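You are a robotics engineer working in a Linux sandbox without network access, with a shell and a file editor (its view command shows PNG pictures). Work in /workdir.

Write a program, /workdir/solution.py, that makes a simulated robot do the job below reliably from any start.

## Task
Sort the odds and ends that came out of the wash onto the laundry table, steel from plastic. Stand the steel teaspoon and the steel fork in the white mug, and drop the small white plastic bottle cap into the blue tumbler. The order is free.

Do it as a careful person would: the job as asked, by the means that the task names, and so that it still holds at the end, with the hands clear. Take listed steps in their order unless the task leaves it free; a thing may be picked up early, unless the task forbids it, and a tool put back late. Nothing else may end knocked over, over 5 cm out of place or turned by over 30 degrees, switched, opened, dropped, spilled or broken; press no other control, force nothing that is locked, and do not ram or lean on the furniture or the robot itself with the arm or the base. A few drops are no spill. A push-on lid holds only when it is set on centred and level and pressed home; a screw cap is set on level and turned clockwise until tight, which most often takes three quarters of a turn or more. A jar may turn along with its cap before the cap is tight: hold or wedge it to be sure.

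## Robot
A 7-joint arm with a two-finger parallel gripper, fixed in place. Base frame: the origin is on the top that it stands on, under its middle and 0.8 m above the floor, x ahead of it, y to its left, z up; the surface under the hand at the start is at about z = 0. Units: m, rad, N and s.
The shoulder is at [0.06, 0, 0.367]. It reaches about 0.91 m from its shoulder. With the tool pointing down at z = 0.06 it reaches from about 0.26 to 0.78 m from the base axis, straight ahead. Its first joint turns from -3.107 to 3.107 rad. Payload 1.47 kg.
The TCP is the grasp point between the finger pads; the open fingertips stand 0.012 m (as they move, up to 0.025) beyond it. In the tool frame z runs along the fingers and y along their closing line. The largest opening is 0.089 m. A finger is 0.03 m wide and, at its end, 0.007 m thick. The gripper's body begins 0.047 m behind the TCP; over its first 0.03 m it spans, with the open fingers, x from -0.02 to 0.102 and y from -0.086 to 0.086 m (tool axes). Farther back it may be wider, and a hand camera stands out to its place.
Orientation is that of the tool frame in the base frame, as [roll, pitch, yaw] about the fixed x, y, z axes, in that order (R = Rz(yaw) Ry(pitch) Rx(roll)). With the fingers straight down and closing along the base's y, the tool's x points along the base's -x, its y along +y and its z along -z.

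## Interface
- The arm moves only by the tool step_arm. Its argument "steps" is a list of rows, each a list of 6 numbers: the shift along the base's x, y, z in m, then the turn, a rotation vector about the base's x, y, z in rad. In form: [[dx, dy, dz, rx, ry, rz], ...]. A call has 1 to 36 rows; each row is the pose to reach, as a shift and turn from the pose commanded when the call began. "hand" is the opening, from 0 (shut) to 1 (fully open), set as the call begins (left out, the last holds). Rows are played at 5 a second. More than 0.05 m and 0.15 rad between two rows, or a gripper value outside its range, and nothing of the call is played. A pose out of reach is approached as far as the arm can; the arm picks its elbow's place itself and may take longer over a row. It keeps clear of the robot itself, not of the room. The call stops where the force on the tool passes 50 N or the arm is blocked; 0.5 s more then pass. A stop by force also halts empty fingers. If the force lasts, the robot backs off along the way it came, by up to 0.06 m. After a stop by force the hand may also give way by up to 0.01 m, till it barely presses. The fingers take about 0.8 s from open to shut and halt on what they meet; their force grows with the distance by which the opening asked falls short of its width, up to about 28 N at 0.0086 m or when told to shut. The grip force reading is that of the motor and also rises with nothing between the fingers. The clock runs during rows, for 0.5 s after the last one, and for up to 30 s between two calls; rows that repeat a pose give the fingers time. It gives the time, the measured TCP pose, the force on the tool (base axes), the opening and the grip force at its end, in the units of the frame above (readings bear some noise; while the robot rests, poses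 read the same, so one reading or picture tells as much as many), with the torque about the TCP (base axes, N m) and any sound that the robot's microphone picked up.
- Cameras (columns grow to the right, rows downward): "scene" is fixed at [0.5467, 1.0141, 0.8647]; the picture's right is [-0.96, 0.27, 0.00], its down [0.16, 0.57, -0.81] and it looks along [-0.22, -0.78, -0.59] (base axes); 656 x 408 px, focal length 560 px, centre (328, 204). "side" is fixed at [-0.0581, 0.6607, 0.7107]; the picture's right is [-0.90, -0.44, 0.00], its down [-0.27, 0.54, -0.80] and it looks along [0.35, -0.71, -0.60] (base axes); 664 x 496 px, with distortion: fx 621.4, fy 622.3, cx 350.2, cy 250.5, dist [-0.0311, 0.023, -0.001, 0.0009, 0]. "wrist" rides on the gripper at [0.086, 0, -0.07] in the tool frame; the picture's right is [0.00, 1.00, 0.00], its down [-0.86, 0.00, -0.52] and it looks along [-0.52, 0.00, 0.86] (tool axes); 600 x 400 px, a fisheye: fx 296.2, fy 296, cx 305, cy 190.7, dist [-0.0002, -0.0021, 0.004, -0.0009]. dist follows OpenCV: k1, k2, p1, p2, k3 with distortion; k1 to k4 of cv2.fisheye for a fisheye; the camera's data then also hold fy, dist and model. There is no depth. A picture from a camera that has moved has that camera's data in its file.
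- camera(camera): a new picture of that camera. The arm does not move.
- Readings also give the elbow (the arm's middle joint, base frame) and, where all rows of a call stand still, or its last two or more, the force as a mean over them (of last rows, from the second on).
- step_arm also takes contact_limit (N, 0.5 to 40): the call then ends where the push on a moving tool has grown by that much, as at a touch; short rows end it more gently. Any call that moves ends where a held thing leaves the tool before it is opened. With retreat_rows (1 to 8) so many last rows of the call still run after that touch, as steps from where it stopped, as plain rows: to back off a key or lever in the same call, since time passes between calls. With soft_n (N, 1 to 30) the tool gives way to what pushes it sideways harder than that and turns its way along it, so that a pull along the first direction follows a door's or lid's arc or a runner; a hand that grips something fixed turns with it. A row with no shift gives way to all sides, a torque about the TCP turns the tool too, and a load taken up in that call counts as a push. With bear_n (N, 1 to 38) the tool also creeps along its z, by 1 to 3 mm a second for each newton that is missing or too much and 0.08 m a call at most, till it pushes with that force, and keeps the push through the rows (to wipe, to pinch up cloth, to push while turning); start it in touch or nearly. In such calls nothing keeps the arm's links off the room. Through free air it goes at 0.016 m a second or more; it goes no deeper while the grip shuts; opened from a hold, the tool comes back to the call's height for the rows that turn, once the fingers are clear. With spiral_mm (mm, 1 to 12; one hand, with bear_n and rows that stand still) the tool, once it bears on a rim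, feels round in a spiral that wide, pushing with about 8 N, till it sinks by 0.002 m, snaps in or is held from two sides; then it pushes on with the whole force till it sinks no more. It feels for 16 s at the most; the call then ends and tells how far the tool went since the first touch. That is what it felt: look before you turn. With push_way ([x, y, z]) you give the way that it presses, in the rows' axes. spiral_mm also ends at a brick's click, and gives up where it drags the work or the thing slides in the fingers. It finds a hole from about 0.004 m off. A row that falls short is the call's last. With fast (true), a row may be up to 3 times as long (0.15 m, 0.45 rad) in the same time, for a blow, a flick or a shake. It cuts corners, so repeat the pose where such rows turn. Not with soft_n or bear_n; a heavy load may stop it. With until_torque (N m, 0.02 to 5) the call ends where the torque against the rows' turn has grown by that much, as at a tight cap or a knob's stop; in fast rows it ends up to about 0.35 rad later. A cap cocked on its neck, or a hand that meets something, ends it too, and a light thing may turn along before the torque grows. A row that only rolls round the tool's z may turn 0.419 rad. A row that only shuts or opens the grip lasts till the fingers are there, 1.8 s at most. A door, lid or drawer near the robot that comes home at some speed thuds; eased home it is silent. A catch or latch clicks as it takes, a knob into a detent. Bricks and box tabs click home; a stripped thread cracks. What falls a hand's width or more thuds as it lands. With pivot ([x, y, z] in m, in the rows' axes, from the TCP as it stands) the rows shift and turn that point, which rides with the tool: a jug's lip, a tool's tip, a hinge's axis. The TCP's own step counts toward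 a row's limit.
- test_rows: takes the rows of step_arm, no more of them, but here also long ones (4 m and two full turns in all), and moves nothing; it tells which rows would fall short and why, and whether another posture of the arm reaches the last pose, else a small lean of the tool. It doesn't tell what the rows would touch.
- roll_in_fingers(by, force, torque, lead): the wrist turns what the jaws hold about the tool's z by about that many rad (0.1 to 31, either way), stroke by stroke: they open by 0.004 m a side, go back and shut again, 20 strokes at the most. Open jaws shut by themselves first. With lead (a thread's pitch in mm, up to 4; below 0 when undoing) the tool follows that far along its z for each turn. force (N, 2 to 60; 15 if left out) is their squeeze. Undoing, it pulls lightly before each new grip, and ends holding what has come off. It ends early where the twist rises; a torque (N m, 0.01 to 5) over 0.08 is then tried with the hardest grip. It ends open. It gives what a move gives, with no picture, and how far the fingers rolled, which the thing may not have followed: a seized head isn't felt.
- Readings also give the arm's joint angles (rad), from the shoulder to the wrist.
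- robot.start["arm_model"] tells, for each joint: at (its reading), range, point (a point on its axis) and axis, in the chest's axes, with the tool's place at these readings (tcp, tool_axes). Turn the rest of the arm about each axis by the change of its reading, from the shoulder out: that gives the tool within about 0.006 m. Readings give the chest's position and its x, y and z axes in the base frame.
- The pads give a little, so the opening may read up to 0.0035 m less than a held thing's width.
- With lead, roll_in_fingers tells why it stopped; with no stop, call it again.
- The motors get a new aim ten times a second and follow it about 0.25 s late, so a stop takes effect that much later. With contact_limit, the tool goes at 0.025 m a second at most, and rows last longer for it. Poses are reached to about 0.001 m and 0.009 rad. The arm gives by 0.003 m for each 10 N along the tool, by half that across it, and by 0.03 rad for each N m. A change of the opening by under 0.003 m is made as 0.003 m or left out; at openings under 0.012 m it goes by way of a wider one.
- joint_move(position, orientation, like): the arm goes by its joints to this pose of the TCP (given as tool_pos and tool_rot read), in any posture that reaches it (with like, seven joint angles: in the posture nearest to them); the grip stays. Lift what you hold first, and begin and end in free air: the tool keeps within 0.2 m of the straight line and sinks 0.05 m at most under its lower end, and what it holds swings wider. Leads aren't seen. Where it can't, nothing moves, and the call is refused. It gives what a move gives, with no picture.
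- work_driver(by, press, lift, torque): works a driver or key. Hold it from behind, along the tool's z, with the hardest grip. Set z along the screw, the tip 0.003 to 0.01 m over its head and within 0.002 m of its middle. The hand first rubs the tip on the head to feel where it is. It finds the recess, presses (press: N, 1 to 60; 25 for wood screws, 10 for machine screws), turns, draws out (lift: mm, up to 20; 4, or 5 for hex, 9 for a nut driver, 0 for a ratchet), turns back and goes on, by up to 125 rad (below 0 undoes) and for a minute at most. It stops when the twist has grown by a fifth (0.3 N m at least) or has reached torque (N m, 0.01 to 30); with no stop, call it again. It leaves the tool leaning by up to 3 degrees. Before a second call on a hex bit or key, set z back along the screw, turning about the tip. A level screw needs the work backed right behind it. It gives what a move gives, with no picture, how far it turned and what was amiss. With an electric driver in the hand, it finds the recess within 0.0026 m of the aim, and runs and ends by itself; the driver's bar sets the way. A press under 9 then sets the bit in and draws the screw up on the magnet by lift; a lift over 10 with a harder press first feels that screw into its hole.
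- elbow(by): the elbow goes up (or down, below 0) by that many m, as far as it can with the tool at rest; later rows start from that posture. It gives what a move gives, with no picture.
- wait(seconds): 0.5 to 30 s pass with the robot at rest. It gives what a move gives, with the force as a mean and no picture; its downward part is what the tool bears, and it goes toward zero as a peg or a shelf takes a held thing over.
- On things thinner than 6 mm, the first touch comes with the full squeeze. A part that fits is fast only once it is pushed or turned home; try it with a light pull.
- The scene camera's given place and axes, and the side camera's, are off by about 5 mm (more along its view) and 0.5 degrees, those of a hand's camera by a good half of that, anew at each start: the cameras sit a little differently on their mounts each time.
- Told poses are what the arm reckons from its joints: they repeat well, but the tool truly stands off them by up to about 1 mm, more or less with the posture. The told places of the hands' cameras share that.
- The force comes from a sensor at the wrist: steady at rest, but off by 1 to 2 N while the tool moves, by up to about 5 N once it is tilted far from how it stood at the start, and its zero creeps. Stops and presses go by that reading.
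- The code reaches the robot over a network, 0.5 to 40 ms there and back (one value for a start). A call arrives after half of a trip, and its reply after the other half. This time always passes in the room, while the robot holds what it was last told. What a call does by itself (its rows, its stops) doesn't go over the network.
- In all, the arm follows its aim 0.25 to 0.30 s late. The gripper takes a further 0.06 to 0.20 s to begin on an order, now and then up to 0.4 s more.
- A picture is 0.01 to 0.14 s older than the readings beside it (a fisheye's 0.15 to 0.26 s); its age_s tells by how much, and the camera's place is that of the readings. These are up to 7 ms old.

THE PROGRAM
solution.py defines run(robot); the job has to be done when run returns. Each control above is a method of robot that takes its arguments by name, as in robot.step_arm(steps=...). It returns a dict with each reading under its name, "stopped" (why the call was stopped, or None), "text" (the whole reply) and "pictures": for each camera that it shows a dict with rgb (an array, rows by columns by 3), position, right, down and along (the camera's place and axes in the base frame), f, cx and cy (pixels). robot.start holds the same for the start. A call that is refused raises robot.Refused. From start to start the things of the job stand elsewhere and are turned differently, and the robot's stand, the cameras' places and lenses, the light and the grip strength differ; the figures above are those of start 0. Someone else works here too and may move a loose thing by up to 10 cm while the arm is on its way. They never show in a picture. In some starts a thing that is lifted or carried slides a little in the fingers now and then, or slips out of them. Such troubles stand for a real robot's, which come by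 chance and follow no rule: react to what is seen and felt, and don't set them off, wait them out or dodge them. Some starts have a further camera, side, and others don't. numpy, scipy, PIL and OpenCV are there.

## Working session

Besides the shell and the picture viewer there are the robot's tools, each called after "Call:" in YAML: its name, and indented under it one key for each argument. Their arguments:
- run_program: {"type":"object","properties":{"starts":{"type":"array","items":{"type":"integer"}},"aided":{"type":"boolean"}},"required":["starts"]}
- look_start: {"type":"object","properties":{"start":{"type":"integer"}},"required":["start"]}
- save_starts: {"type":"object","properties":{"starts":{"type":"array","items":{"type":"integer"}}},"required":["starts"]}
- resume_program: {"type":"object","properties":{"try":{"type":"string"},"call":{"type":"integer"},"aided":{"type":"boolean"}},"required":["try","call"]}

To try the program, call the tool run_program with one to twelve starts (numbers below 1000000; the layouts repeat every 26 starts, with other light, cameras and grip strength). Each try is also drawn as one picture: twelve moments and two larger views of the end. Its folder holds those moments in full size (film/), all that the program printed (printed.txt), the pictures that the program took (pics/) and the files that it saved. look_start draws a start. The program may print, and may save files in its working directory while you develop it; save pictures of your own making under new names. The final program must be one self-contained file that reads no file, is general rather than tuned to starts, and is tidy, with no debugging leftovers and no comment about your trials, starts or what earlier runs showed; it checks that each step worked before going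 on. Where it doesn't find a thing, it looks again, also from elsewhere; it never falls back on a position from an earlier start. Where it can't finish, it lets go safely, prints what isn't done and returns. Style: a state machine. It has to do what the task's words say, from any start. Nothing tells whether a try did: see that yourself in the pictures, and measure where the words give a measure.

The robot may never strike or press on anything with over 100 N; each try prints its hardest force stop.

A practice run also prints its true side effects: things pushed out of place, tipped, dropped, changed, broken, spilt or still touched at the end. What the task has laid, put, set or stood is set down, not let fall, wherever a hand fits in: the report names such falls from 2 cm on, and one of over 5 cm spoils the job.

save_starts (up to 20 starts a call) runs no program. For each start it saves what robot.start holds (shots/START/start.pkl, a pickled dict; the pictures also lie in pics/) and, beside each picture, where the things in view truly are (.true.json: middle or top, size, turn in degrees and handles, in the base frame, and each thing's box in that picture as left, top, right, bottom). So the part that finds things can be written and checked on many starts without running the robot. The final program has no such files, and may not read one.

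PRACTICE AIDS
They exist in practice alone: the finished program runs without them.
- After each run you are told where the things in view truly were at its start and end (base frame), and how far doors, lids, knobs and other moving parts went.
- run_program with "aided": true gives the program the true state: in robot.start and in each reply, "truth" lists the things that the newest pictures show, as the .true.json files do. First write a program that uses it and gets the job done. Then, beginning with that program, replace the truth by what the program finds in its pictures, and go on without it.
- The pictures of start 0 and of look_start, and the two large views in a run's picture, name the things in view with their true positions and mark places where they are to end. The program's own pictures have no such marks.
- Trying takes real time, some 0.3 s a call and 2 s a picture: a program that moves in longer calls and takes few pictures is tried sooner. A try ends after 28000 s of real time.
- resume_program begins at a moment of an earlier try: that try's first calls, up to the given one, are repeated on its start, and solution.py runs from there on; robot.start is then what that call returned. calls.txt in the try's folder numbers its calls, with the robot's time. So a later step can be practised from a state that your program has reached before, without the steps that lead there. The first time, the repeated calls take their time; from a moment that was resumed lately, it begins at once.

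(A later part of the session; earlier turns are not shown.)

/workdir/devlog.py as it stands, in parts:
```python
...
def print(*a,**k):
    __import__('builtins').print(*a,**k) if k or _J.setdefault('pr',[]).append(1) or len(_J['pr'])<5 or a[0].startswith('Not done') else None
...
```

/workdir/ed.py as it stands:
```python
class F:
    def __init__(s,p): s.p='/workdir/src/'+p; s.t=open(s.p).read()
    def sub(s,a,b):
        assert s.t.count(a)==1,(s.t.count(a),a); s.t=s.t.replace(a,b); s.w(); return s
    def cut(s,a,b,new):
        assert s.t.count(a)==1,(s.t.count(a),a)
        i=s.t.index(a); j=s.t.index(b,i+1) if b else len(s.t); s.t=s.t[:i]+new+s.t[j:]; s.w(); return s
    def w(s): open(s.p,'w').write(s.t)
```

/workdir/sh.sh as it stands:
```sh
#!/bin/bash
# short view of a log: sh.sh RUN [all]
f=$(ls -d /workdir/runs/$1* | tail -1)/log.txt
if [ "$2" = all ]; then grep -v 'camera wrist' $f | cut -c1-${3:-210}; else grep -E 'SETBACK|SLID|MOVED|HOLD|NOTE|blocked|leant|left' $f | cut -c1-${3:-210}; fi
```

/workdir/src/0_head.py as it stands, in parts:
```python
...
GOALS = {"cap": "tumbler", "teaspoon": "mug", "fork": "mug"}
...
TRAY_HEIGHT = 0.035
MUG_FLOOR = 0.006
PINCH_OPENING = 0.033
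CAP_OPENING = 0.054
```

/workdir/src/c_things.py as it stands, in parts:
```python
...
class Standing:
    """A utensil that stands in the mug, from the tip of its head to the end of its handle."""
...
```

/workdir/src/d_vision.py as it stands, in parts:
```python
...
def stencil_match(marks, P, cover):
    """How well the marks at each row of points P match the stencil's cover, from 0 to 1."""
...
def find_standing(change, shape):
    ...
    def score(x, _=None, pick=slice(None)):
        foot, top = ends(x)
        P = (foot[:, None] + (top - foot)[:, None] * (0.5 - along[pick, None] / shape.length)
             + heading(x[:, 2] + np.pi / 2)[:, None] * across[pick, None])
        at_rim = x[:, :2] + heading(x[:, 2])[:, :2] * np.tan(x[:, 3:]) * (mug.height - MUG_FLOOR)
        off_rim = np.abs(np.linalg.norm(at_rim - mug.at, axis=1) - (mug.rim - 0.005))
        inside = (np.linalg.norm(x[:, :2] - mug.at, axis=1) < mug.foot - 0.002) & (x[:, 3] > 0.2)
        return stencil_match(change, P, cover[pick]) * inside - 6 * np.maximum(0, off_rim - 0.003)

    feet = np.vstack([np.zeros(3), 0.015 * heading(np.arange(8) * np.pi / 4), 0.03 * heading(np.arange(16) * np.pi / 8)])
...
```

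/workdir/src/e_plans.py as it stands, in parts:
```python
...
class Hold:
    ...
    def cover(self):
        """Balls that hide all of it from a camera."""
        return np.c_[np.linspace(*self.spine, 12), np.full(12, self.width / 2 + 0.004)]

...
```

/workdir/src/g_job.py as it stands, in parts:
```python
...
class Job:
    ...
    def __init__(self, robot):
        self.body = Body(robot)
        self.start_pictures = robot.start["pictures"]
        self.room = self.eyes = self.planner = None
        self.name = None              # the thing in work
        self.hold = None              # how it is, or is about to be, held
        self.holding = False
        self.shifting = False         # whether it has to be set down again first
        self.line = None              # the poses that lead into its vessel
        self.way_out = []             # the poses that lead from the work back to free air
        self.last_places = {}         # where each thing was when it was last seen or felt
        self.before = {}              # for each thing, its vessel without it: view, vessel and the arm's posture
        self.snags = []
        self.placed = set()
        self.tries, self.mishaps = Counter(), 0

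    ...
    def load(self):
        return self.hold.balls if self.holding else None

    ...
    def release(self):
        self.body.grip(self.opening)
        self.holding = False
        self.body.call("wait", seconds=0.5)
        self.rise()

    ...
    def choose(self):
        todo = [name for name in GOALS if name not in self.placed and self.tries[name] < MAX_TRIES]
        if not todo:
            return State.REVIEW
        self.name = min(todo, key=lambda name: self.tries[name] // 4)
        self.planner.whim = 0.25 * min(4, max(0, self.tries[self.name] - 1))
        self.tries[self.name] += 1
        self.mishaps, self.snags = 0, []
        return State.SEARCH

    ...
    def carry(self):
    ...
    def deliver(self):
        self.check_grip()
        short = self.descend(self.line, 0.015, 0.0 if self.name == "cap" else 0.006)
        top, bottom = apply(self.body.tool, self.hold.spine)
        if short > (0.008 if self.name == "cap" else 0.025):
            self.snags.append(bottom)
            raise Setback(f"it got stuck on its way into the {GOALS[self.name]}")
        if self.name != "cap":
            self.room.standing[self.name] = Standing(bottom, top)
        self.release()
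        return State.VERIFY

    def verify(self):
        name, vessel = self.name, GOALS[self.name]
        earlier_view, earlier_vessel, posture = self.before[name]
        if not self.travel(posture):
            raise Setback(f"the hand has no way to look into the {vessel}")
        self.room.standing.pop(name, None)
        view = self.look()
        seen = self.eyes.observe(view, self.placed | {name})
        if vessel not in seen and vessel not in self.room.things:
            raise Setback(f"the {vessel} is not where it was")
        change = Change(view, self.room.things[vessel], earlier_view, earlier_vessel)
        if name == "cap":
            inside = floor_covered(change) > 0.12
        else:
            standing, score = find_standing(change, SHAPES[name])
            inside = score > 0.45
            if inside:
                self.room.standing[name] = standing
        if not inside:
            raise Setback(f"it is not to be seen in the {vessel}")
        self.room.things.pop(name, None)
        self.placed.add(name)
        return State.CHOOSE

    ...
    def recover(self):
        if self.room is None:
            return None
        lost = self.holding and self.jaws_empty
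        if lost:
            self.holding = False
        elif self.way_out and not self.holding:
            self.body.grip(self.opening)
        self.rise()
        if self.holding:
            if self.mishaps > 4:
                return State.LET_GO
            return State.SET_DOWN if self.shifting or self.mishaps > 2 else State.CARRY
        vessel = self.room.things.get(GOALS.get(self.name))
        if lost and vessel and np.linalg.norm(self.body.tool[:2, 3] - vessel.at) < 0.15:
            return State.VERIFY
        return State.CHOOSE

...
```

```bash
cd /workdir; for s in 2 3 4 6 7; do echo == $s; ./sh.sh 019_start$s s 170| grep -v HOLD; done; echo == 5;  ./sh.sh 019_start5 all 190 | awk '/STATE grasp teaspoon/{p=1} p' | grep -vE 'OBS|STATE (choose|search|aim|inspect)|camera' | grep -vE 'joint_move.* w=0.03' | sed -e 's/m=\[[^]]*\]//' | head -120
```

```text
== 2
  41 step_arm 0.6067415730337079 cl= t=67.5 p=[0.1726 0.128  0.1511] f=[ 0.   0.1 -0.3] m=[-0.04 -0.01 -0.01] w=0.0545 g=0.0    off=[-59.4   2.9  95.2] SLID heard: thud
   NOTE floor 0.54
  79 step_arm 0.3707865168539326 cl= t=127.0 p=[0.4217 0.0455 0.1136] f=[ 0.1  0.  -0.5] m=[-0.09 -0.04 -0.02] w=0.0329 g=0.0    off=[-3.9 -1.1 13.6] SLID
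   NOTE standing 0.85 lean 16 true lean 35 z 0.058 d=[ 10.8329 -15.1245  10.5685]
   MOVED teaspoon [0.432, 0.03, 0.058] -> [0.435, 0.026, 0.061] 120.0 59
   MOVED teaspoon [0.435, 0.026, 0.061] -> [0.432, 0.031, 0.058] 120.0 54
  117 step_arm 0.3707865168539326 cl= t=186.8 p=[0.432  0.0286 0.1828] f=[ 0.2 -0.2 -0.5] m=[-0.03 -0.01 -0.02] w=0.0329 g=0.1    off=[ 0.3  0.9 19.7] SLID
   NOTE standing 0.78 lean 16 true lean 38 z 0.078 d=[  6.6402 -18.7738  16.7262]
== 3
  25 step_arm  cl= t=45.5 p=[0.0603 0.3249 0.1359] f=[ 0.2 -0.2 -0.1] m=[ 0.04  0.04 -0.02] w=0.07 g=16.5    off=[ 2.1 -1.2  5.5] SLID
  68 step_arm 0.6067415730337079 cl= t=112.8 p=[0.0545 0.2888 0.1508] f=[-0.1  0.2 -0.1] m=[-0.03  0.01  0.  ] w=0.0543 g=0.1    off=[ 34.2  -1.4 107.3] SLID heard: thud
   NOTE floor 0.55
  107 step_arm 0.3707865168539326 cl= t=174.0 p=[0.3754 0.3185 0.1187] f=[-0.1  0.   0.2] m=[-0.06  0.    0.05] w=0.0328 g=0.0    off=[ 4.   0.1 14.9] SLID
   NOTE standing 0.83 lean 13 true lean 34 z 0.059 d=[11.2498 -9.1837 10.2892]
  149 step_arm 0.3707865168539326 cl= t=237.2 p=[0.3933 0.3078 0.1702] f=[ 0.  -0.1 -0.2] m=[-0.07 -0.03  0.04] w=0.0328 g=0.1    off=[-9.6 10.2 18.5] SLID
   NOTE standing 0.73 lean 12 true lean 39 z 0.077 d=[  8.4609 -12.3182  19.5747]
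== 4
  36 step_arm 0.6067415730337079 cl= t=57.3 p=[0.2374 0.1289 0.1418] f=[-0.1  0.3  0.2] m=[-0.04 -0.03  0.01] w=0.0536 g=0.0    off=[-27.6   0.1 103.9] SLID heard: thud
   NOTE floor 0.50
  77 step_arm 0.3707865168539326 cl= t=124.1 p=[0.6391 0.0816 0.1246] f=[-0.5 -1.9 -0.4] m=[ 0.04 -0.06  0.18] w=0.0329 g=0.0    off=[0.2 0.5 6.6] SLID
   NOTE standing 0.72 lean 14 true lean 34 z 0.059 d=[  4.8143 -14.304   10.023 ]
  147 step_arm 0.3707865168539326 cl= t=237.7 p=[0.6389 0.0813 0.1701] f=[-0.7 -2.  -0.5] m=[ 0.04 -0.08  0.2 ] w=0.0331 g=0.1    off=[  9.6 -17.8  15.5] SLID
   NOTE standing 0.81 lean 27 true lean 38 z 0.078 d=[ 0.5442 -6.4364 10.056 ]
== 6
  44 step_arm 0.6067415730337079 cl= t=67.0 p=[ 0.2021 -0.0461  0.15  ] f=[0.  0.3 0.2] m=[-0.05  0.01  0.  ] w=0.054 g=0.1    off=[-34.1  -1.  111.2] SLID heard: thud
SETBACK cap deliver the hand did not arrive: out of reach
   NOTE floor 0.54
  137 step_arm 0.3707865168539326 cl= t=174.0 p=[ 0.3101 -0.3711  0.1135] f=[0.4 0.4 0.2] m=[ 0.   -0.01  0.02] w=0.0328 g=0.0    off=[-6.5  0.1 12. ] SLID
   NOTE standing 0.84 lean 12 true lean 39 z 0.056 d=[-18.1538 -12.5957  13.6471]
   MOVED teaspoon [0.296, -0.379, 0.056] -> [0.294, -0.385, 0.059] 31.0 55
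   MOVED teaspoon [0.294, -0.385, 0.059] -> [0.291, -0.388, 0.061] 25.0 59
  176 step_arm 0.3707865168539326 cl= t=232.6 p=[ 0.2964 -0.3879  0.1752] f=[ 0.5 -0.1 -0.2] m=[-0.02  0.04 -0.07] w=0.0332 g=0.0    off=[ 7.6 -4.2 19.3] SLID
   NOTE standing 0.74 lean 13 true lean 38 z 0.078 d=[-12.436  -15.8665  18.0437]
== 7
  30 step_arm 0.6067415730337079 cl= t=46.5 p=[0.3448 0.0225 0.1424] f=[ 0.2 -0.2  0. ] m=[ 0.03  0.03 -0.01] w=0.0537 g=0.1    off=[-22.5   4.4 105.9] SLID heard: thud
   NOTE floor 0.53
  107 step_arm 0.3707865168539326 cl= t=174.0 p=[0.6184 0.0966 0.1177] f=[ 0.3  0.1 -0.8] m=[-0.11  0.03 -0.05] w=0.0327 g=0.1    off=[ 1.3  0.8 15.9] SLID
   NOTE standing 0.84 lean 15 true lean 35 z 0.059 d=[  0.3629 -16.4248   9.6483]
   MOVED teaspoon [0.619, 0.077, 0.059] -> [0.624, 0.074, 0.061] 91.0 59
   MOVED teaspoon [0.624, 0.074, 0.061] -> [0.627, 0.079, 0.058] 98.0 55
  178 step_arm 0.3707865168539326 cl= t=296.4 p=[0.6247 0.0799 0.169 ] f=[0.2 0.3 0. ] m=[-0.01  0.03 -0.05] w=0.0327 g=0.0    off=[-6.6  1.4 17.4] SLID
   NOTE standing 0.71 lean 17 true lean 37 z 0.079 d=[  7.3172 -15.6607  15.6392]
== 5
STATE grasp teaspoon [147s]
  58 step_arm  cl=3.5 t=93.7 p=[ 0.1454 -0.1857  0.0334] f=[ 0.1 -0.2  0.2]  w=0.0331 g=0.0   
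  59 step_arm  cl=2.5 t=95.0 p=[ 0.1445 -0.1859  0.0282] f=[0.4 0.  0. ]  w=0.0331 g=0.1   
  60 step_arm  cl= t=96.3 p=[ 0.1443 -0.1857  0.0272] f=[ 0.4 -0.1  0.1]  w=0.0331 g=0.0   
  61 step_arm  cl= t=97.7 p=[ 0.1443 -0.1856  0.027 ] f=[0.5 0.4 3.8]  w=0.0331 g=0.0   
  62 step_arm 0.0 cl= t=99.2 p=[ 0.1438 -0.1856  0.0273] f=[0.  0.2 5.5]  w=0.0101 g=27.5   
  63 step_arm  cl= t=102.0 p=[ 0.1458 -0.1859  0.1453] f=[ 0.4 -0.1  0. ]  w=0.0101 g=27.8    off=[ 1.3 -0.2  2.5]
STATE carry teaspoon [170s]
   ROUTE careful 2 dq=1.1 0.1s
  64 joint_move  cl= t=103.3 p=[ 0.2685 -0.1924  0.1959] f=[ 0.4  0.  -0.2]  w=0.0101 g=28.3 dq=0.04   off=[1.3 0.7 3. ]
  65 joint_move  cl= t=104.7 p=[ 0.3164 -0.2728  0.2189] f=[0.6 0.  0. ]  w=0.0 g=23.1 dq=0.02 LEFT  off=[-98.1 -81.6 113.2] SLID heard: thud
SETBACK teaspoon carry the arm did not arrive: the held thing left the tool; the commanded pose is now the measured one
STATE recover teaspoon [176s]
STATE verify teaspoon [176s]
  66 joint_move  cl= t=106.2 p=[ 0.3913 -0.345   0.2229] f=[ 0.5  0.1 -0.1]  w=0.0 g=22.0 dq=0.02  
  67 joint_move  cl= t=108.0 p=[ 0.4092 -0.3314  0.1452] f=[0.4 0.  0. ]  w=0.0 g=23.0 dq=0.01  
  68 joint_move  cl= t=109.7 p=[ 0.383  -0.2947  0.1556] f=[0.3 0.  0. ]  w=0.0 g=23.2 dq=0.05  
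  69 joint_move  cl= t=111.6 p=[ 0.3083 -0.3282  0.2354] f=[0.1 0.1 0. ]  w=0.0 g=22.2 dq=0.01  
   NOTE standing 0.29 lean 12 true lean 90 z 0.006 d=[ -53.1489 -161.8111   63.6293]
SETBACK teaspoon verify it is not to be seen in the mug
STATE recover teaspoon [192s]
  72 joint_move  cl= t=115.0 p=[ 0.2903 -0.1979  0.2323] f=[0. 0. 0.]  w=0.0 g=22.3 dq=0.01  
  75 joint_move  cl= t=119.5 p=[ 0.308  -0.3296  0.2352] f=[0.2 0.3 0. ]  w=0.0 g=23.5 dq=0.10  
  78 joint_move  cl= t=123.8 p=[ 0.3499 -0.1996  0.1555] f=[ 0.2 -0.1  0.3]  w=0.0 g=22.9 dq=0.02  
STATE approach teaspoon [217s]
  81 step_arm 0.3707865168539326 cl= t=127.7 p=[ 0.35   -0.1985  0.1551] f=[0.2 0.1 0. ]  w=0.0328 g=0.0   
   HOLD pitch 10A w=0.0120 shift=False spine=[ 0.0265  0.      0.0208 -0.1016  0.      0.0433]
STATE grasp teaspoon [234s]
  86 step_arm  cl=3.5 t=140.5 p=[ 0.3516 -0.2741  0.0336] f=[ 0.1 -0.1  0.2]  w=0.0328 g=0.1   
  87 step_arm  cl=2.5 t=141.8 p=[ 0.3513 -0.274   0.028 ] f=[0.1 0.  0. ]  w=0.0328 g=0.0   
  88 step_arm  cl= t=143.2 p=[ 0.3514 -0.2741  0.0276] f=[0.1 0.2 1.5]  w=0.0328 g=0.1   
  89 step_arm  cl= t=144.5 p=[ 0.3514 -0.2741  0.0276] f=[0.2 0.1 1.5]  w=0.0328 g=0.0   
  90 step_arm  cl= t=145.9 p=[ 0.3514 -0.274   0.0275] f=[-1.1  1.3  5.9]  w=0.0328 g=0.1   
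  91 step_arm 0.0 cl= t=147.2 p=[ 0.3514 -0.2746  0.0277] f=[0.1 0.1 5.1]  w=0.0101 g=27.8   
  92 step_arm  cl= t=149.9 p=[ 0.3508 -0.2738  0.1443] f=[ 0.   0.  -0.1]  w=0.0101 g=27.7    off=[ 1.2 -0.2 -3.9] SLID
STATE carry teaspoon [256s]
   ROUTE careful 3 dq=2.2 0.8s
  93 joint_move  cl= t=152.0 p=[ 0.3713 -0.3374  0.1943] f=[ 0.7  0.3 -0.2]  w=0.0101 g=27.4 dq=0.07   off=[ 1.6 -0.7 -3.8]
  94 joint_move  cl= t=153.1 p=[ 0.432  -0.3431  0.2186] f=[ 0.4  0.1 -0.2]  w=0.0101 g=28.2 dq=0.03   off=[ 1.6 -0.2 -3.9]
  95 joint_move  cl= t=154.3 p=[ 0.4429 -0.3601  0.2494] f=[0.5 0.2 0. ]  w=0.0101 g=28.4 dq=0.17   off=[ 0.6 -0.4 -4.1]
  96 joint_move  cl= t=155.5 p=[ 0.381  -0.3805  0.2272] f=[0.6 0.2 0. ]  w=0.0101 g=28.1 dq=0.04   off=[ 0.9  0.6 -4.8]
  97 joint_move  cl= t=156.7 p=[ 0.2805 -0.3745  0.2301] f=[ 0.6  0.2 -0.3]  w=0.0101 g=27.4 dq=0.03   off=[ 1.3  0.4 -4.6]
STATE deliver teaspoon [278s]
  104 step_arm  cl=3.5 t=164.8 p=[ 0.2811 -0.3694  0.1305] f=[ 0.5  0.3 -0.1]  w=0.0101 g=27.4    off=[ 0.8  0.2 -4.7]
  105 step_arm  cl=2.5 t=168.4 p=[ 0.2811 -0.3684  0.111 ] f=[0.5 0.2 0.5]  w=0.0101 g=28.3  TOUCH  off=[ 1.5  0.  -4.5]
  106 step_arm 0.3707865168539326 cl= t=169.6 p=[ 0.2811 -0.3684  0.1109] f=[0.3 0.3 0.2]  w=0.0328 g=0.0    off=[ 2.3 -0.  12.4] SLID
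  108 step_arm  cl= t=173.3 p=[ 0.2808 -0.3742  0.2293] f=[ 0.5  0.6 -0.1]  w=0.0328 g=0.1   
STATE verify teaspoon [300s]
   NOTE standing 0.86 lean 14 true lean 36 z 0.058 d=[ -1.6124 -19.2887  10.9823]
STATE approach fork [318s]
  119 step_arm 0.3707865168539326 cl= t=187.1 p=[ 0.3509 -0.1671  0.1552] f=[0.1 0.1 0.2]  w=0.0328 g=0.0   
   HOLD pitch 0B w=0.0170 shift=False spine=[-0.012   0.      0.0228  0.173   0.      0.0228]
STATE grasp fork [329s]
  123 step_arm  cl=3.5 t=197.9 p=[ 0.3697 -0.1479  0.0318] f=[ 0.3 -0.1  0.4]  w=0.0328 g=0.1   
  124 step_arm  cl=2.5 t=199.4 p=[ 0.3703 -0.1481  0.0259] f=[0.3 0.2 0.3]  w=0.0328 g=0.1   
  125 step_arm  cl= t=200.8 p=[ 0.3704 -0.1481  0.025 ] f=[0.3 0.1 1.2]  w=0.0328 g=0.1   
  126 step_arm  cl= t=202.1 p=[ 0.3704 -0.1481  0.025 ] f=[-0.3  0.6  3.3]  w=0.0328 g=0.2   
  127 step_arm 0.0 cl= t=203.5 p=[ 0.3704 -0.1483  0.0254] f=[-0.6  0.7  4.7]  w=0.014 g=28.1   
  128 step_arm  cl= t=205.6 p=[ 0.3693 -0.1482  0.1176] f=[0.  0.2 0.1]  w=0.0 g=22.5  LEFT  off=[-7.3  1.5 93.1] SLID
SETBACK fork grasp the hand did not arrive: stopped in row 9: the held thing left the tool; the commanded pose is now the measured one
STATE recover fork [346s]
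  129 joint_move  cl= t=207.2 p=[ 0.3501 -0.1673  0.2354] f=[0.1 0.2 0.1]  w=0.0 g=22.0 dq=0.01  
  132 joint_move  cl= t=212.1 p=[ 0.3081 -0.3289  0.2358] f=[ 0.2  0.2 -0.1]  w=0.0 g=22.6 dq=0.04  
  135 joint_move  cl= t=216.1 p=[ 0.3537 -0.1626  0.1557] f=[0.2 0.  0.1]  w=0.0 g=22.9 dq=0.12  
STATE approach fork [365s]
  138 step_arm 0.3707865168539326 cl= t=219.8 p=[ 0.3525 -0.1619  0.1555] f=[0.1 0.1 0.1]  w=0.0328 g=0.0   
   HOLD pitch 0B w=0.0170 shift=False spine=[-0.012   0.      0.0228  0.173   0.      0.0228]
STATE grasp fork [377s]
  142 step_arm  cl=3.5 t=230.8 p=[ 0.3647 -0.1377  0.0315] f=[0.2 0.1 0.1]  w=0.0328 g=0.1   
  143 step_arm  cl=2.5 t=232.1 p=[ 0.3642 -0.1387  0.0263] f=[0.  0.  0.2]  w=0.0328 g=0.0   
  144 step_arm  cl= t=233.4 p=[ 0.3641 -0.1389  0.0249] f=[0.  0.1 0.4]  w=0.0328 g=0.1   
  145 step_arm  cl= t=234.8 p=[ 0.3642 -0.139   0.0249] f=[-0.9  0.2  3.1]  w=0.0328 g=0.0   
  146 step_arm 0.0 cl= t=235.9 p=[ 0.3643 -0.1389  0.0253] f=[ 0.8 -0.8  3.1]  w=0.014 g=27.9   
  147 step_arm  cl= t=237.2 p=[ 0.3637 -0.1371  0.0718] f=[ 0.1  0.1 -0.1]  w=0.0 g=22.1  LEFT  off=[-3.   0.2 47.2] SLID
SETBACK fork grasp the hand did not arrive: stopped in row 5: the held thing left the tool; the commanded pose is now the measured one
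STATE recover fork [391s]
  148 joint_move  cl= t=239.1 p=[ 0.3534 -0.1618  0.2355] f=[0.2 0.3 0.4]  w=0.0 g=23.1 dq=0.01  
  151 joint_move  cl= t=243.8 p=[ 0.2802 -0.3226  0.2358] f=[0.3 0.1 0.1]  w=0.0 g=23.0 dq=0.01  
  154 joint_move  cl= t=247.7 p=[ 0.3528 -0.1589  0.1548] f=[0.2 0.1 0.3]  w=0.0 g=22.7 dq=0.11  
STATE approach fork [411s]
  157 step_arm 0.3707865168539326 cl= t=250.8 p=[ 0.3526 -0.1595  0.1549] f=[0.2 0.1 0.3]  w=0.0328 g=0.0   
   HOLD pitch 0B w=0.0170 shift=False spine=[-0.023  -0.      0.0228  0.162  -0.      0.0228]
STATE grasp fork [423s]
  161 step_arm  cl=3.5 t=261.7 p=[ 0.359  -0.1455  0.0318] f=[0.3 0.  0.2]  w=0.0328 g=0.2   
  162 step_arm  cl=2.5 t=263.3 p=[ 0.3592 -0.1458  0.0261] f=[0.1 0.  0.1]  w=0.0328 g=0.0   
  163 step_arm  cl= t=264.6 p=[ 0.3592 -0.1456  0.025 ] f=[ 0.1 -0.1  1.3]  w=0.0328 g=0.0   
  164 step_arm  cl= t=266.0 p=[ 0.3592 -0.1457  0.025 ] f=[-0.5  0.1  3.4]  w=0.0328 g=0.1   
  165 step_arm 0.0 cl= t=267.5 p=[ 0.3592 -0.1457  0.0255] f=[1.2 0.3 3.2]  w=0.014 g=28.2   
  166 step_arm  cl= t=270.2 p=[ 0.3586 -0.1453  0.1431] f=[ 0.3  0.1 -0.2]  w=0.014 g=27.6    off=[-1.7 -0.5  0.9]
STATE carry fork [442s]
   ROUTE careful 2 dq=2.9 0.3s
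  167 joint_move  cl= t=272.1 p=[ 0.3551 -0.1692  0.1506] f=[ 0.2  0.2 -0.1]  w=0.014 g=27.5 dq=0.02   off=[-1.4  0.2  1.3]
  168 joint_move  cl= t=273.3 p=[ 0.3434 -0.2072  0.1659] f=[0.4 0.2 0.4]  w=0.014 g=28.1 dq=0.02   off=[-1.1 -0.3  0.5]
  169 joint_move  cl= t=274.5 p=[ 0.3275 -0.2558  0.1916] f=[ 0.2  0.2 -0.1]  w=0.014 g=28.0 dq=0.03   off=[-1.5 -0.5  1. ]
  170 joint_move  cl= t=275.7 p=[ 0.3122 -0.3088  0.231 ] f=[ 0.2 -0.1 -0.1]  w=0.014 g=27.6 dq=0.04   off=[-1.1 -0.1  0.3]
  171 joint_move  cl= t=276.9 p=[ 0.2968 -0.3586  0.2827] f=[ 0.   0.  -0.1]  w=0.014 g=28.1 dq=0.05   off=[ 0.4 -0.   4.2] SLID
  172 joint_move  cl= t=277.9 p=[ 0.2919 -0.3703  0.284 ] f=[ 0.2 -0.1 -0.5]  w=0.014 g=27.8 dq=0.02   off=[ 1.1 -0.3  3.2]
STATE deliver fork [469s]
  179 step_arm  cl=3.5 t=285.5 p=[ 0.2925 -0.3701  0.2038] f=[0.  0.1 0.7]  w=0.014 g=27.7  TOUCH  off=[ 0.7 -0.8  3.8]
SETBACK fork deliver it got stuck on its way into the mug
STATE recover fork [476s]
  180 step_arm  cl= t=287.6 p=[ 0.2921 -0.3704  0.2834] f=[ 0.2 -0.1 -0.4]  w=0.014 g=27.7    off=[ 0.5 -0.3  3.2]
STATE carry fork [480s]
   ROUTE careful 1 dq=0.1 0.0s
  181 joint_move  cl= t=288.8 p=[ 0.2682 -0.3714  0.2834] f=[ 0.1 -0.3  0. ]  w=0.014 g=27.6 dq=0.00   off=[ 0.4 -0.4  3.5]
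STATE deliver fork [489s]
  188 step_arm  cl=3.5 t=296.4 p=[ 0.2701 -0.3709  0.2024] f=[ 0.2 -0.2  0.5]  w=0.014 g=28.1  TOUCH  off=[ 0.5 -0.7  2.3]
SETBACK fork deliver it got stuck on its way into the mug
STATE recover fork [497s]
  189 step_arm  cl= t=298.4 p=[ 0.2669 -0.3708  0.2832] f=[ 0.1 -0.2 -0.5]  w=0.014 g=27.8    off=[ 0.5 -0.1  2.1]
STATE carry fork [500s]
   ROUTE careful 1 dq=0.1 0.0s
  190 joint_move  cl= t=299.4 p=[ 0.2791 -0.3714  0.2831] f=[ 0.2 -0.3 -0.3]  w=0.014 g=27.4 dq=0.00   off=[0.3 0.1 2.5]
STATE deliver fork [510s]
   MOVED teaspoon [0.284, -0.387, 0.057] -> [0.285, -0.394, 0.06] 95.0 57
  197 step_arm  cl=3.5 t=307.0 p=[ 0.2803 -0.3699  0.2041] f=[ 0.2 -0.1 -0.1]  w=0.014 g=27.9  TOUCH  off=[0.5 0.1 1.5]
SETBACK fork deliver it got stuck on its way into the mug
STATE recover fork [519s]
  198 step_arm  cl= t=309.0 p=[ 0.2794 -0.3718  0.2839] f=[ 0.1 -0.2 -0.3]  w=0.014 g=27.7    off=[0.2 0.2 1.8]
STATE set_down fork [523s]
```

```bash
cd /workdir
grep -h HOLD runs/01[89]*/log.txt | grep 0.0170 | cut -c1-90; for r in 019_start5 017_start5 017_start6; do echo == $r; grep -E 'off=|STATE (grasp|carry|set_down|deliver)' runs/$r/log.txt | grep -v camera | sed -E 's/ (cl|f|m|dq|g)=(\[[^]]*\]|[^ ]*)//g' | awk '/STATE/{printf "\n%s %s: ",$2,$3; next} {match($0,/off=\[[^]]*\]/); o=substr($0,RSTART+4,RLENGTH-4); gsub(/ +/," ",o); printf "%s%s%s ",$1,o,(/LEFT/?"LEFT":"")}' | cut -c1-420; echo; done
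```

```text
   HOLD pitch 0B w=0.0170 shift=False spine=[-0.045   0.      0.0228  0.14    0.      0.02
   HOLD pitch 0B w=0.0170 shift=False spine=[-0.018   0.      0.0228  0.167   0.      0.02
   HOLD pitch 20B w=0.0170 shift=False spine=[-0.0303  0.      0.0171  0.1436  0.      0.0
   HOLD pitch 30A w=0.0170 shift=False spine=[ 0.0192  0.      0.0201 -0.141   0.      0.1
   HOLD pitch 0A w=0.0170 shift=False spine=[ 0.018   0.      0.0228 -0.167  -0.      0.02
   HOLD pitch 30B w=0.0170 shift=True spine=[-0.108   0.     -0.0312  0.0523  0.      0.06
   HOLD pitch 0B w=0.0170 shift=False spine=[-0.018  -0.      0.0228  0.167   0.      0.02
   HOLD pitch 0B w=0.0170 shift=False spine=[-0.012   0.      0.0228  0.173   0.      0.02
   HOLD pitch 0B w=0.0170 shift=False spine=[-0.012   0.      0.0228  0.173   0.      0.02
   HOLD pitch 0B w=0.0170 shift=False spine=[-0.023  -0.      0.0228  0.162  -0.      0.02
   HOLD pitch 0B w=0.0170 shift=False spine=[-0.012   0.      0.0228  0.173  -0.      0.02
   HOLD pitch 0B w=0.0170 shift=False spine=[-0.012   0.      0.0228  0.173  -0.      0.02
   HOLD pitch 0B w=0.0170 shift=True spine=[-0.1145  0.      0.0228  0.0705 -0.      0.022
   HOLD pitch 0A w=0.0170 shift=False spine=[ 0.018   0.      0.0228 -0.167   0.      0.02
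== 019_start5

grasp cap: 26[ 0.6 -0.3 -0.6] 
carry cap: 27[ 0.6 0.1 -0.1] 28[ 1.3 0. -0.7] 29[ 0.7 -0. -0.5] 
deliver cap: 36[ 0.5 0. -1.2] 37[1.1 0.4 0.1] 38[-58.7 2.5 98.3] 
grasp teaspoon: 63[ 1.3 -0.2 2.5] 
carry teaspoon: 64[1.3 0.7 3. ] 65[-98.1 -81.6 113.2]LEFT 
grasp teaspoon: 92[ 1.2 -0.2 -3.9] 
carry teaspoon: 93[ 1.6 -0.7 -3.8] 94[ 1.6 -0.2 -3.9] 95[ 0.6 -0.4 -4.1] 96[ 0.9 0.6 -4.8] 97[ 1.3 0.4 -4.6] 
deliver teaspoon: 104[ 0.8 0.2 -4.7] 105[ 1.5 0. -4.5] 106[ 2.3 -0. 12.4] 
grasp fork: 128[-7.3 1.5 93.1]LEFT 
grasp fork: 147[-3. 0.2 47.2]LEFT 
grasp fork: 166[-1.7 -0.5 0.9] 
carry fork: 167[-1.4 0.2 1.3] 168[-1.1 -0.3 0.5] 169[-1.5 -0.5 1. ] 170[-1.1 -0.1 0.3] 171[ 0.4 -0. 4.2] 172[ 1.1 -0.3 3.2] 
deliver fork: 179[ 0.7 -0.8 3.8] 180[ 0.5 -0.3 3.2] 
carry fork: 181[ 0.4 -0.4 3.5] 
deliver fork: 188[ 0.5 -0.7 2.3] 189[ 0.5 -0.1 2.1] 
carry fork: 190[0.3 0.1 2.5] 
deliver fork: 197[0.5 0.1 1.5] 198[0.2 0.2 1.8] 
set_down fork: 199[ 142.1 -112.4 125.1]LEFT 
grasp fork: 229[-1.4 -0.6 0.8] 
carry fork: 230[-1.3 -0.7 0.7] 231[-1.3 -0.3 1. ] 232[-1.1 -0.4 0.6] 233[-0.6 0. 0. ] 
deliver fork: 240[-0.7 0.2 0.7] 241[-0.3 -0. -0.1] 242[ 6.6 -8.2 19.9] 

== 017_start5

grasp cap: 
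grasp cap: 28[-0.6 0.3 0.4] 29[-0.7 -0.3 0.8] 
deliver cap: 32[-1. 0.4 0.9] 33[-1. -0.2 0.7] 34[-0.9 -0. 0.6] 35[-51.1 -5.3 99.8] 
grasp teaspoon: 53[ 0.6 -0.1 -0.4] 54[ 1. -0.1 -0.2] 55[0.3 0.2 0.4] 56[ 0.2 -0.1 -0.4] 57[0.3 0.2 0.1] 
deliver teaspoon: 60[ 0. 0.4 -0.4] 61[ 0.1 -0.1 2.4] 62[-0.3 -0.3 1.9] 63[0.3 0.7 1.6] 64[1.7 0.7 8. ] 
grasp fork: 82[-0. 0.7 0.4] 83[-1.1 0.1 -0.1] 
deliver fork: 86[-1.1 -0.2 0.2] 87[ -15.7 -169.7 66. ] 
grasp fork: 102[ 1.1 -0.1 6. ] 103[ 1.3 -0. 5.8] 104[0.8 0.3 5.2] 
deliver fork: 107[0.3 0.5 5.4] 108[ 0.5 -0.8 5.2] 109[ 1.2 -0.5 5.1] 110[0.7 0.2 4.7] 111[0.3 0.2 4.8] 112[ 0.8 -0. 5.2] 113[0.9 0.1 4.7] 114[0.8 0.3 5.6] 
deliver fork: 117[-0.2 0. 8.8] 118[-0.2 -0.5 8.9] 119[-35.9 38.6 56.8] 120[-149.8 62.1 114.9] 

== 017_start6

grasp teaspoon: 39[0.9 0.8 0.4] 40[1.6 1.2 0.1] 
deliver teaspoon: 43[1.1 0.3 0.6] 44[ 2. -0.4 1.1] 45[1.6 0.2 1. ] 46[ 1.4 -1. 11.6] 
grasp fork: 74[-6.4 0.2 80.2] 75[ -5.8 -0.6 118.6] 
grasp fork: 110[-0.4 -0.8 0.3] 111[-0.9 0.2 5.2] 
deliver fork: 114[-0.8 0.5 4.5] 115[-1.5 0.9 5.6] 116[ 112.4 -129.7 153.7] 
grasp fork: 
```

```bash
cd /workdir; ./sh.sh 019_start6 all 170 | grep -B9 -A3 'SETBACK cap' | sed -e 's/m=\[[^]]*\]//'; sed -n '46,46p' runs/019_start6/calls.txt | cut -c1-400; grep -c . runs/019_start6/calls.txt; for s in 4 7; do grep -E 'STATE|SETBACK' runs/019_start$s/log.txt | awk '{printf "%s ",$2}' | cut -c1-600; echo; done;  ./sh.sh 019_start6 all 170 | grep -E 'STATE' | awk '{printf "%s%s ",$2,$4}'
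```

```text
  34 joint_move  cl= t=57.1 p=[ 0.2711 -0.1039  0.1802] f=[ 0.1 -0.1  0.1]  w=0.034 g=22.2 dq=0.02   off=[ 1.   0.3 -0.2]
  35 joint_move  cl= t=58.3 p=[ 0.2013 -0.0462  0.1851] f=[ 0.2  0.3 -0.1]  w=0.034 g=22.2 dq=0.01   off=[ 1.1 -0.3 -0.4]
  37 camera scene cl= t=59.4 p=[ 0.2016 -0.0463  0.1851] f=[ 0.5  0.2 -0.1]  w=0.034 g=21.5    off=[ 0.2 -0.1 -0.7]
  41 camera side cl= t=61.6 p=[ 0.2016 -0.0463  0.1851] f=[0.3 0.3 0. ]  w=0.034 g=21.9    off=[ 0.2 -0.1 -0.7]
STATE deliver cap [109s]
  42 step_arm  cl=3.5 t=63.3 p=[ 0.202  -0.0459  0.1641] f=[0.1 0.4 0.2]  w=0.034 g=22.1    off=[ 0.5 -0.4 -0.6]
  43 step_arm  cl=2.5 t=65.9 p=[ 0.2022 -0.0461  0.15  ] f=[-0.1  0.3  0.2]  w=0.034 g=21.4    off=[ 1.  -0.1 -0.5]
  44 step_arm 0.6067415730337079 cl= t=67.0 p=[ 0.2021 -0.0461  0.15  ] f=[0.  0.3 0.2]  w=0.054 g=0.1    off=[-34.1  -1.  111.2] SLID heard: thud
  46 step_arm  cl= t=68.8 p=[ 0.2022 -0.0461  0.1529] f=[0.1 0.1 0.2]  w=0.054 g=0.1    out of reach, approached as far as the arm can: row 1 (row 1:
SETBACK cap deliver the hand did not arrive: out of reach
STATE recover cap [121s]
STATE choose cap [121s]
STATE search cap [121s]
46 68.8 s step_arm
188
start choose search aim inspect approach grasp carry deliver verify choose search aim inspect approach grasp carry deliver verify choose search aim inspect approach grasp set_down choose search aim inspect approach grasp carry deliver verify choose review 

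start choose search aim inspect approach grasp carry deliver verify choose search aim inspect approach grasp set_down choose search aim inspect approach grasp carry deliver verify choose search aim inspect approach grasp set_down choose search aim inspect approach grasp carry deliver verify choose review 

start[-0s] choose[34s] search[34s] aim[34s] inspect[41s] approach[50s] grasp[64s] carry[80s] deliver[109s] recover[121s] choose[121s] search[121s] verify[218s] choose[225s] search[225s] aim[225s] inspect[233s] approach[241s] grasp[254s] carry[277s] deliver[300s] verify[320s] choose[324s] search[324s] aim[324s] inspect[329s] approach[335s] grasp[346s] carry[365s] deliver[392s] verify[413s] choose[422s] review[422s] 
```

```bash
cd /workdir; grep -A0 'out of reach' runs/019_start6/log.txt | cut -c100-600; python - <<'E'
import pickle,glob
from lib import *
for n in (33,37,41,51):
    f=glob.glob(f'runs/019_start6/look_0{n}.pkl')
    if f: d=pickle.load(open(f[0],'rb')); print(n,d['q'],d['tool'][:3,2])
E
grep -E 'REFUSED' runs/019*/log.txt | wc -l; grep ROUTE runs/019*/log.txt | awk '{print $3,$4}' | sort | uniq -c
```

```text
 g=0.1    out of reach, approached as far as the arm can: row 1 (row 1: the arm would meet the robot's body; short by 0.009 m and 0.0 rad)

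37 [-1.054 -0.271  0.126  2.868 -2.702 -0.693  0.799] [ 0.135  0.221 -0.966]
41 [-1.054 -0.271  0.126  2.868 -2.702 -0.693  0.799] [ 0.135  0.221 -0.966]
0
      5 careful 1
     12 careful 2
      6 careful 3
      4 careful 4
      2 careful None
```

```bash
cd /workdir; export OMP_NUM_THREADS=1; python - <<'E'
from ed import F
f=F('d_vision.py')
f.sub('''        return stencil_match(change, P, cover[pick]) * inside - 6 * np.maximum(0, off_rim - 0.003)
''','''        return (stencil_match(change, P, cover[pick]) * inside - 6 * np.maximum(0, off_rim - 0.003)
                - 0.5 * np.abs(x[:, 3] - RESTING_LEAN))
''')
F('0_head.py').sub('MUG_FLOOR = 0.006\n','MUG_FLOOR = 0.006\nRESTING_LEAN = 0.62                                     # of a utensil whose head has slid across the mug\'s floor\n')
f=F('g_job.py')
f.sub('''        lost = self.holding and self.jaws_empty
        if lost:
            self.holding = False
''','''        if self.holding and self.jaws_empty:
            self.holding, self.unchecked = False, True
''')
f.sub('''        if lost and vessel and np''','''        if self.unchecked and vessel and np''')
f.sub('''            self.room.standing[self.name] = Standing(bottom, top)
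        self.release()''','''            self.room.standing[self.name] = Standing(bottom, top)
        self.unchecked = True
        self.release()''')
f.sub('''        name, vessel = self.name, GOALS[self.name]
        earlier_view''','''        name, vessel, self.unchecked = self.name, GOALS[self.name], False
        earlier_view''')
f.sub('''        self.mishaps, self.snags = 0, []''','''        self.mishaps, self.snags, self.unchecked = 0, [], False''')
f.sub('''        self.line = None              #''','''        self.unchecked = False        # whether it has left the hand and may be in its vessel
        self.line = None              #''')
E
python t15.py 019_start[23467] 018_start0 018_start1 019_start5| grep -v floor | cut -c10-; python build.py devlog.py
```

```text
019_start2/look_085.pkl teaspoon 0.79 lean 33 (35, array([ 3.356, -4.182,  2.37 ]))
019_start2/look_124.pkl fork 0.68 lean 35 (38, array([ 0.54 , -5.942,  3.363]))
019_start3/look_113.pkl teaspoon 0.73 lean 34 (34, array([ 2.312, -0.993,  1.011]))
019_start3/look_157.pkl fork 0.67 lean 35 (39, array([ 3.856, -5.836,  5.192]))
019_start4/look_084.pkl teaspoon 0.65 lean 36 (34, array([-0.036, -0.639, -0.285]))
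019_start4/look_154.pkl fork 0.80 lean 35 (38, array([-0.034, -2.336,  3.489]))
019_start6/look_142.pkl teaspoon 0.78 lean 34 (39, array([-3.895, -2.322,  3.646]))
019_start6/look_183.pkl fork 0.63 lean 36 (38, array([-0.629, -3.684,  3.062]))
019_start7/look_113.pkl teaspoon 0.78 lean 35 (35, array([-1.193, -1.889,  0.156]))
019_start7/look_184.pkl fork 0.64 lean 37 (37, array([ 1.761, -2.488,  0.869]))
018_start0/look_132.pkl teaspoon 0.77 lean 31 (28, array([ 0.117, -1.487, -1.259]))
018_start0/look_192.pkl fork 0.79 lean 36 (38, array([-1.373, -3.031,  3.185]))
018_start1/look_078.pkl teaspoon 0.70 lean 36 (36, array([-0.217, -4.42 ,  0.681]))
018_start1/look_129.pkl fork 0.74 lean 35 (23, array([ 0.024, -1.299, -8.624]))
019_start5/look_071.pkl teaspoon 0.14 lean 35 (90, array([ -32.248, -152.188,   52.978]))
019_start5/look_112.pkl teaspoon 0.81 lean 35 (36, array([-0.755, -2.451,  1.053]))
019_start5/look_203.pkl fork 0.20 lean 36 (90, array([ -76.25 , -107.978,   78.986]))
019_start5/look_249.pkl fork 0.75 lean 35 (39, array([-1.896, -2.368,  3.47 ]))
```

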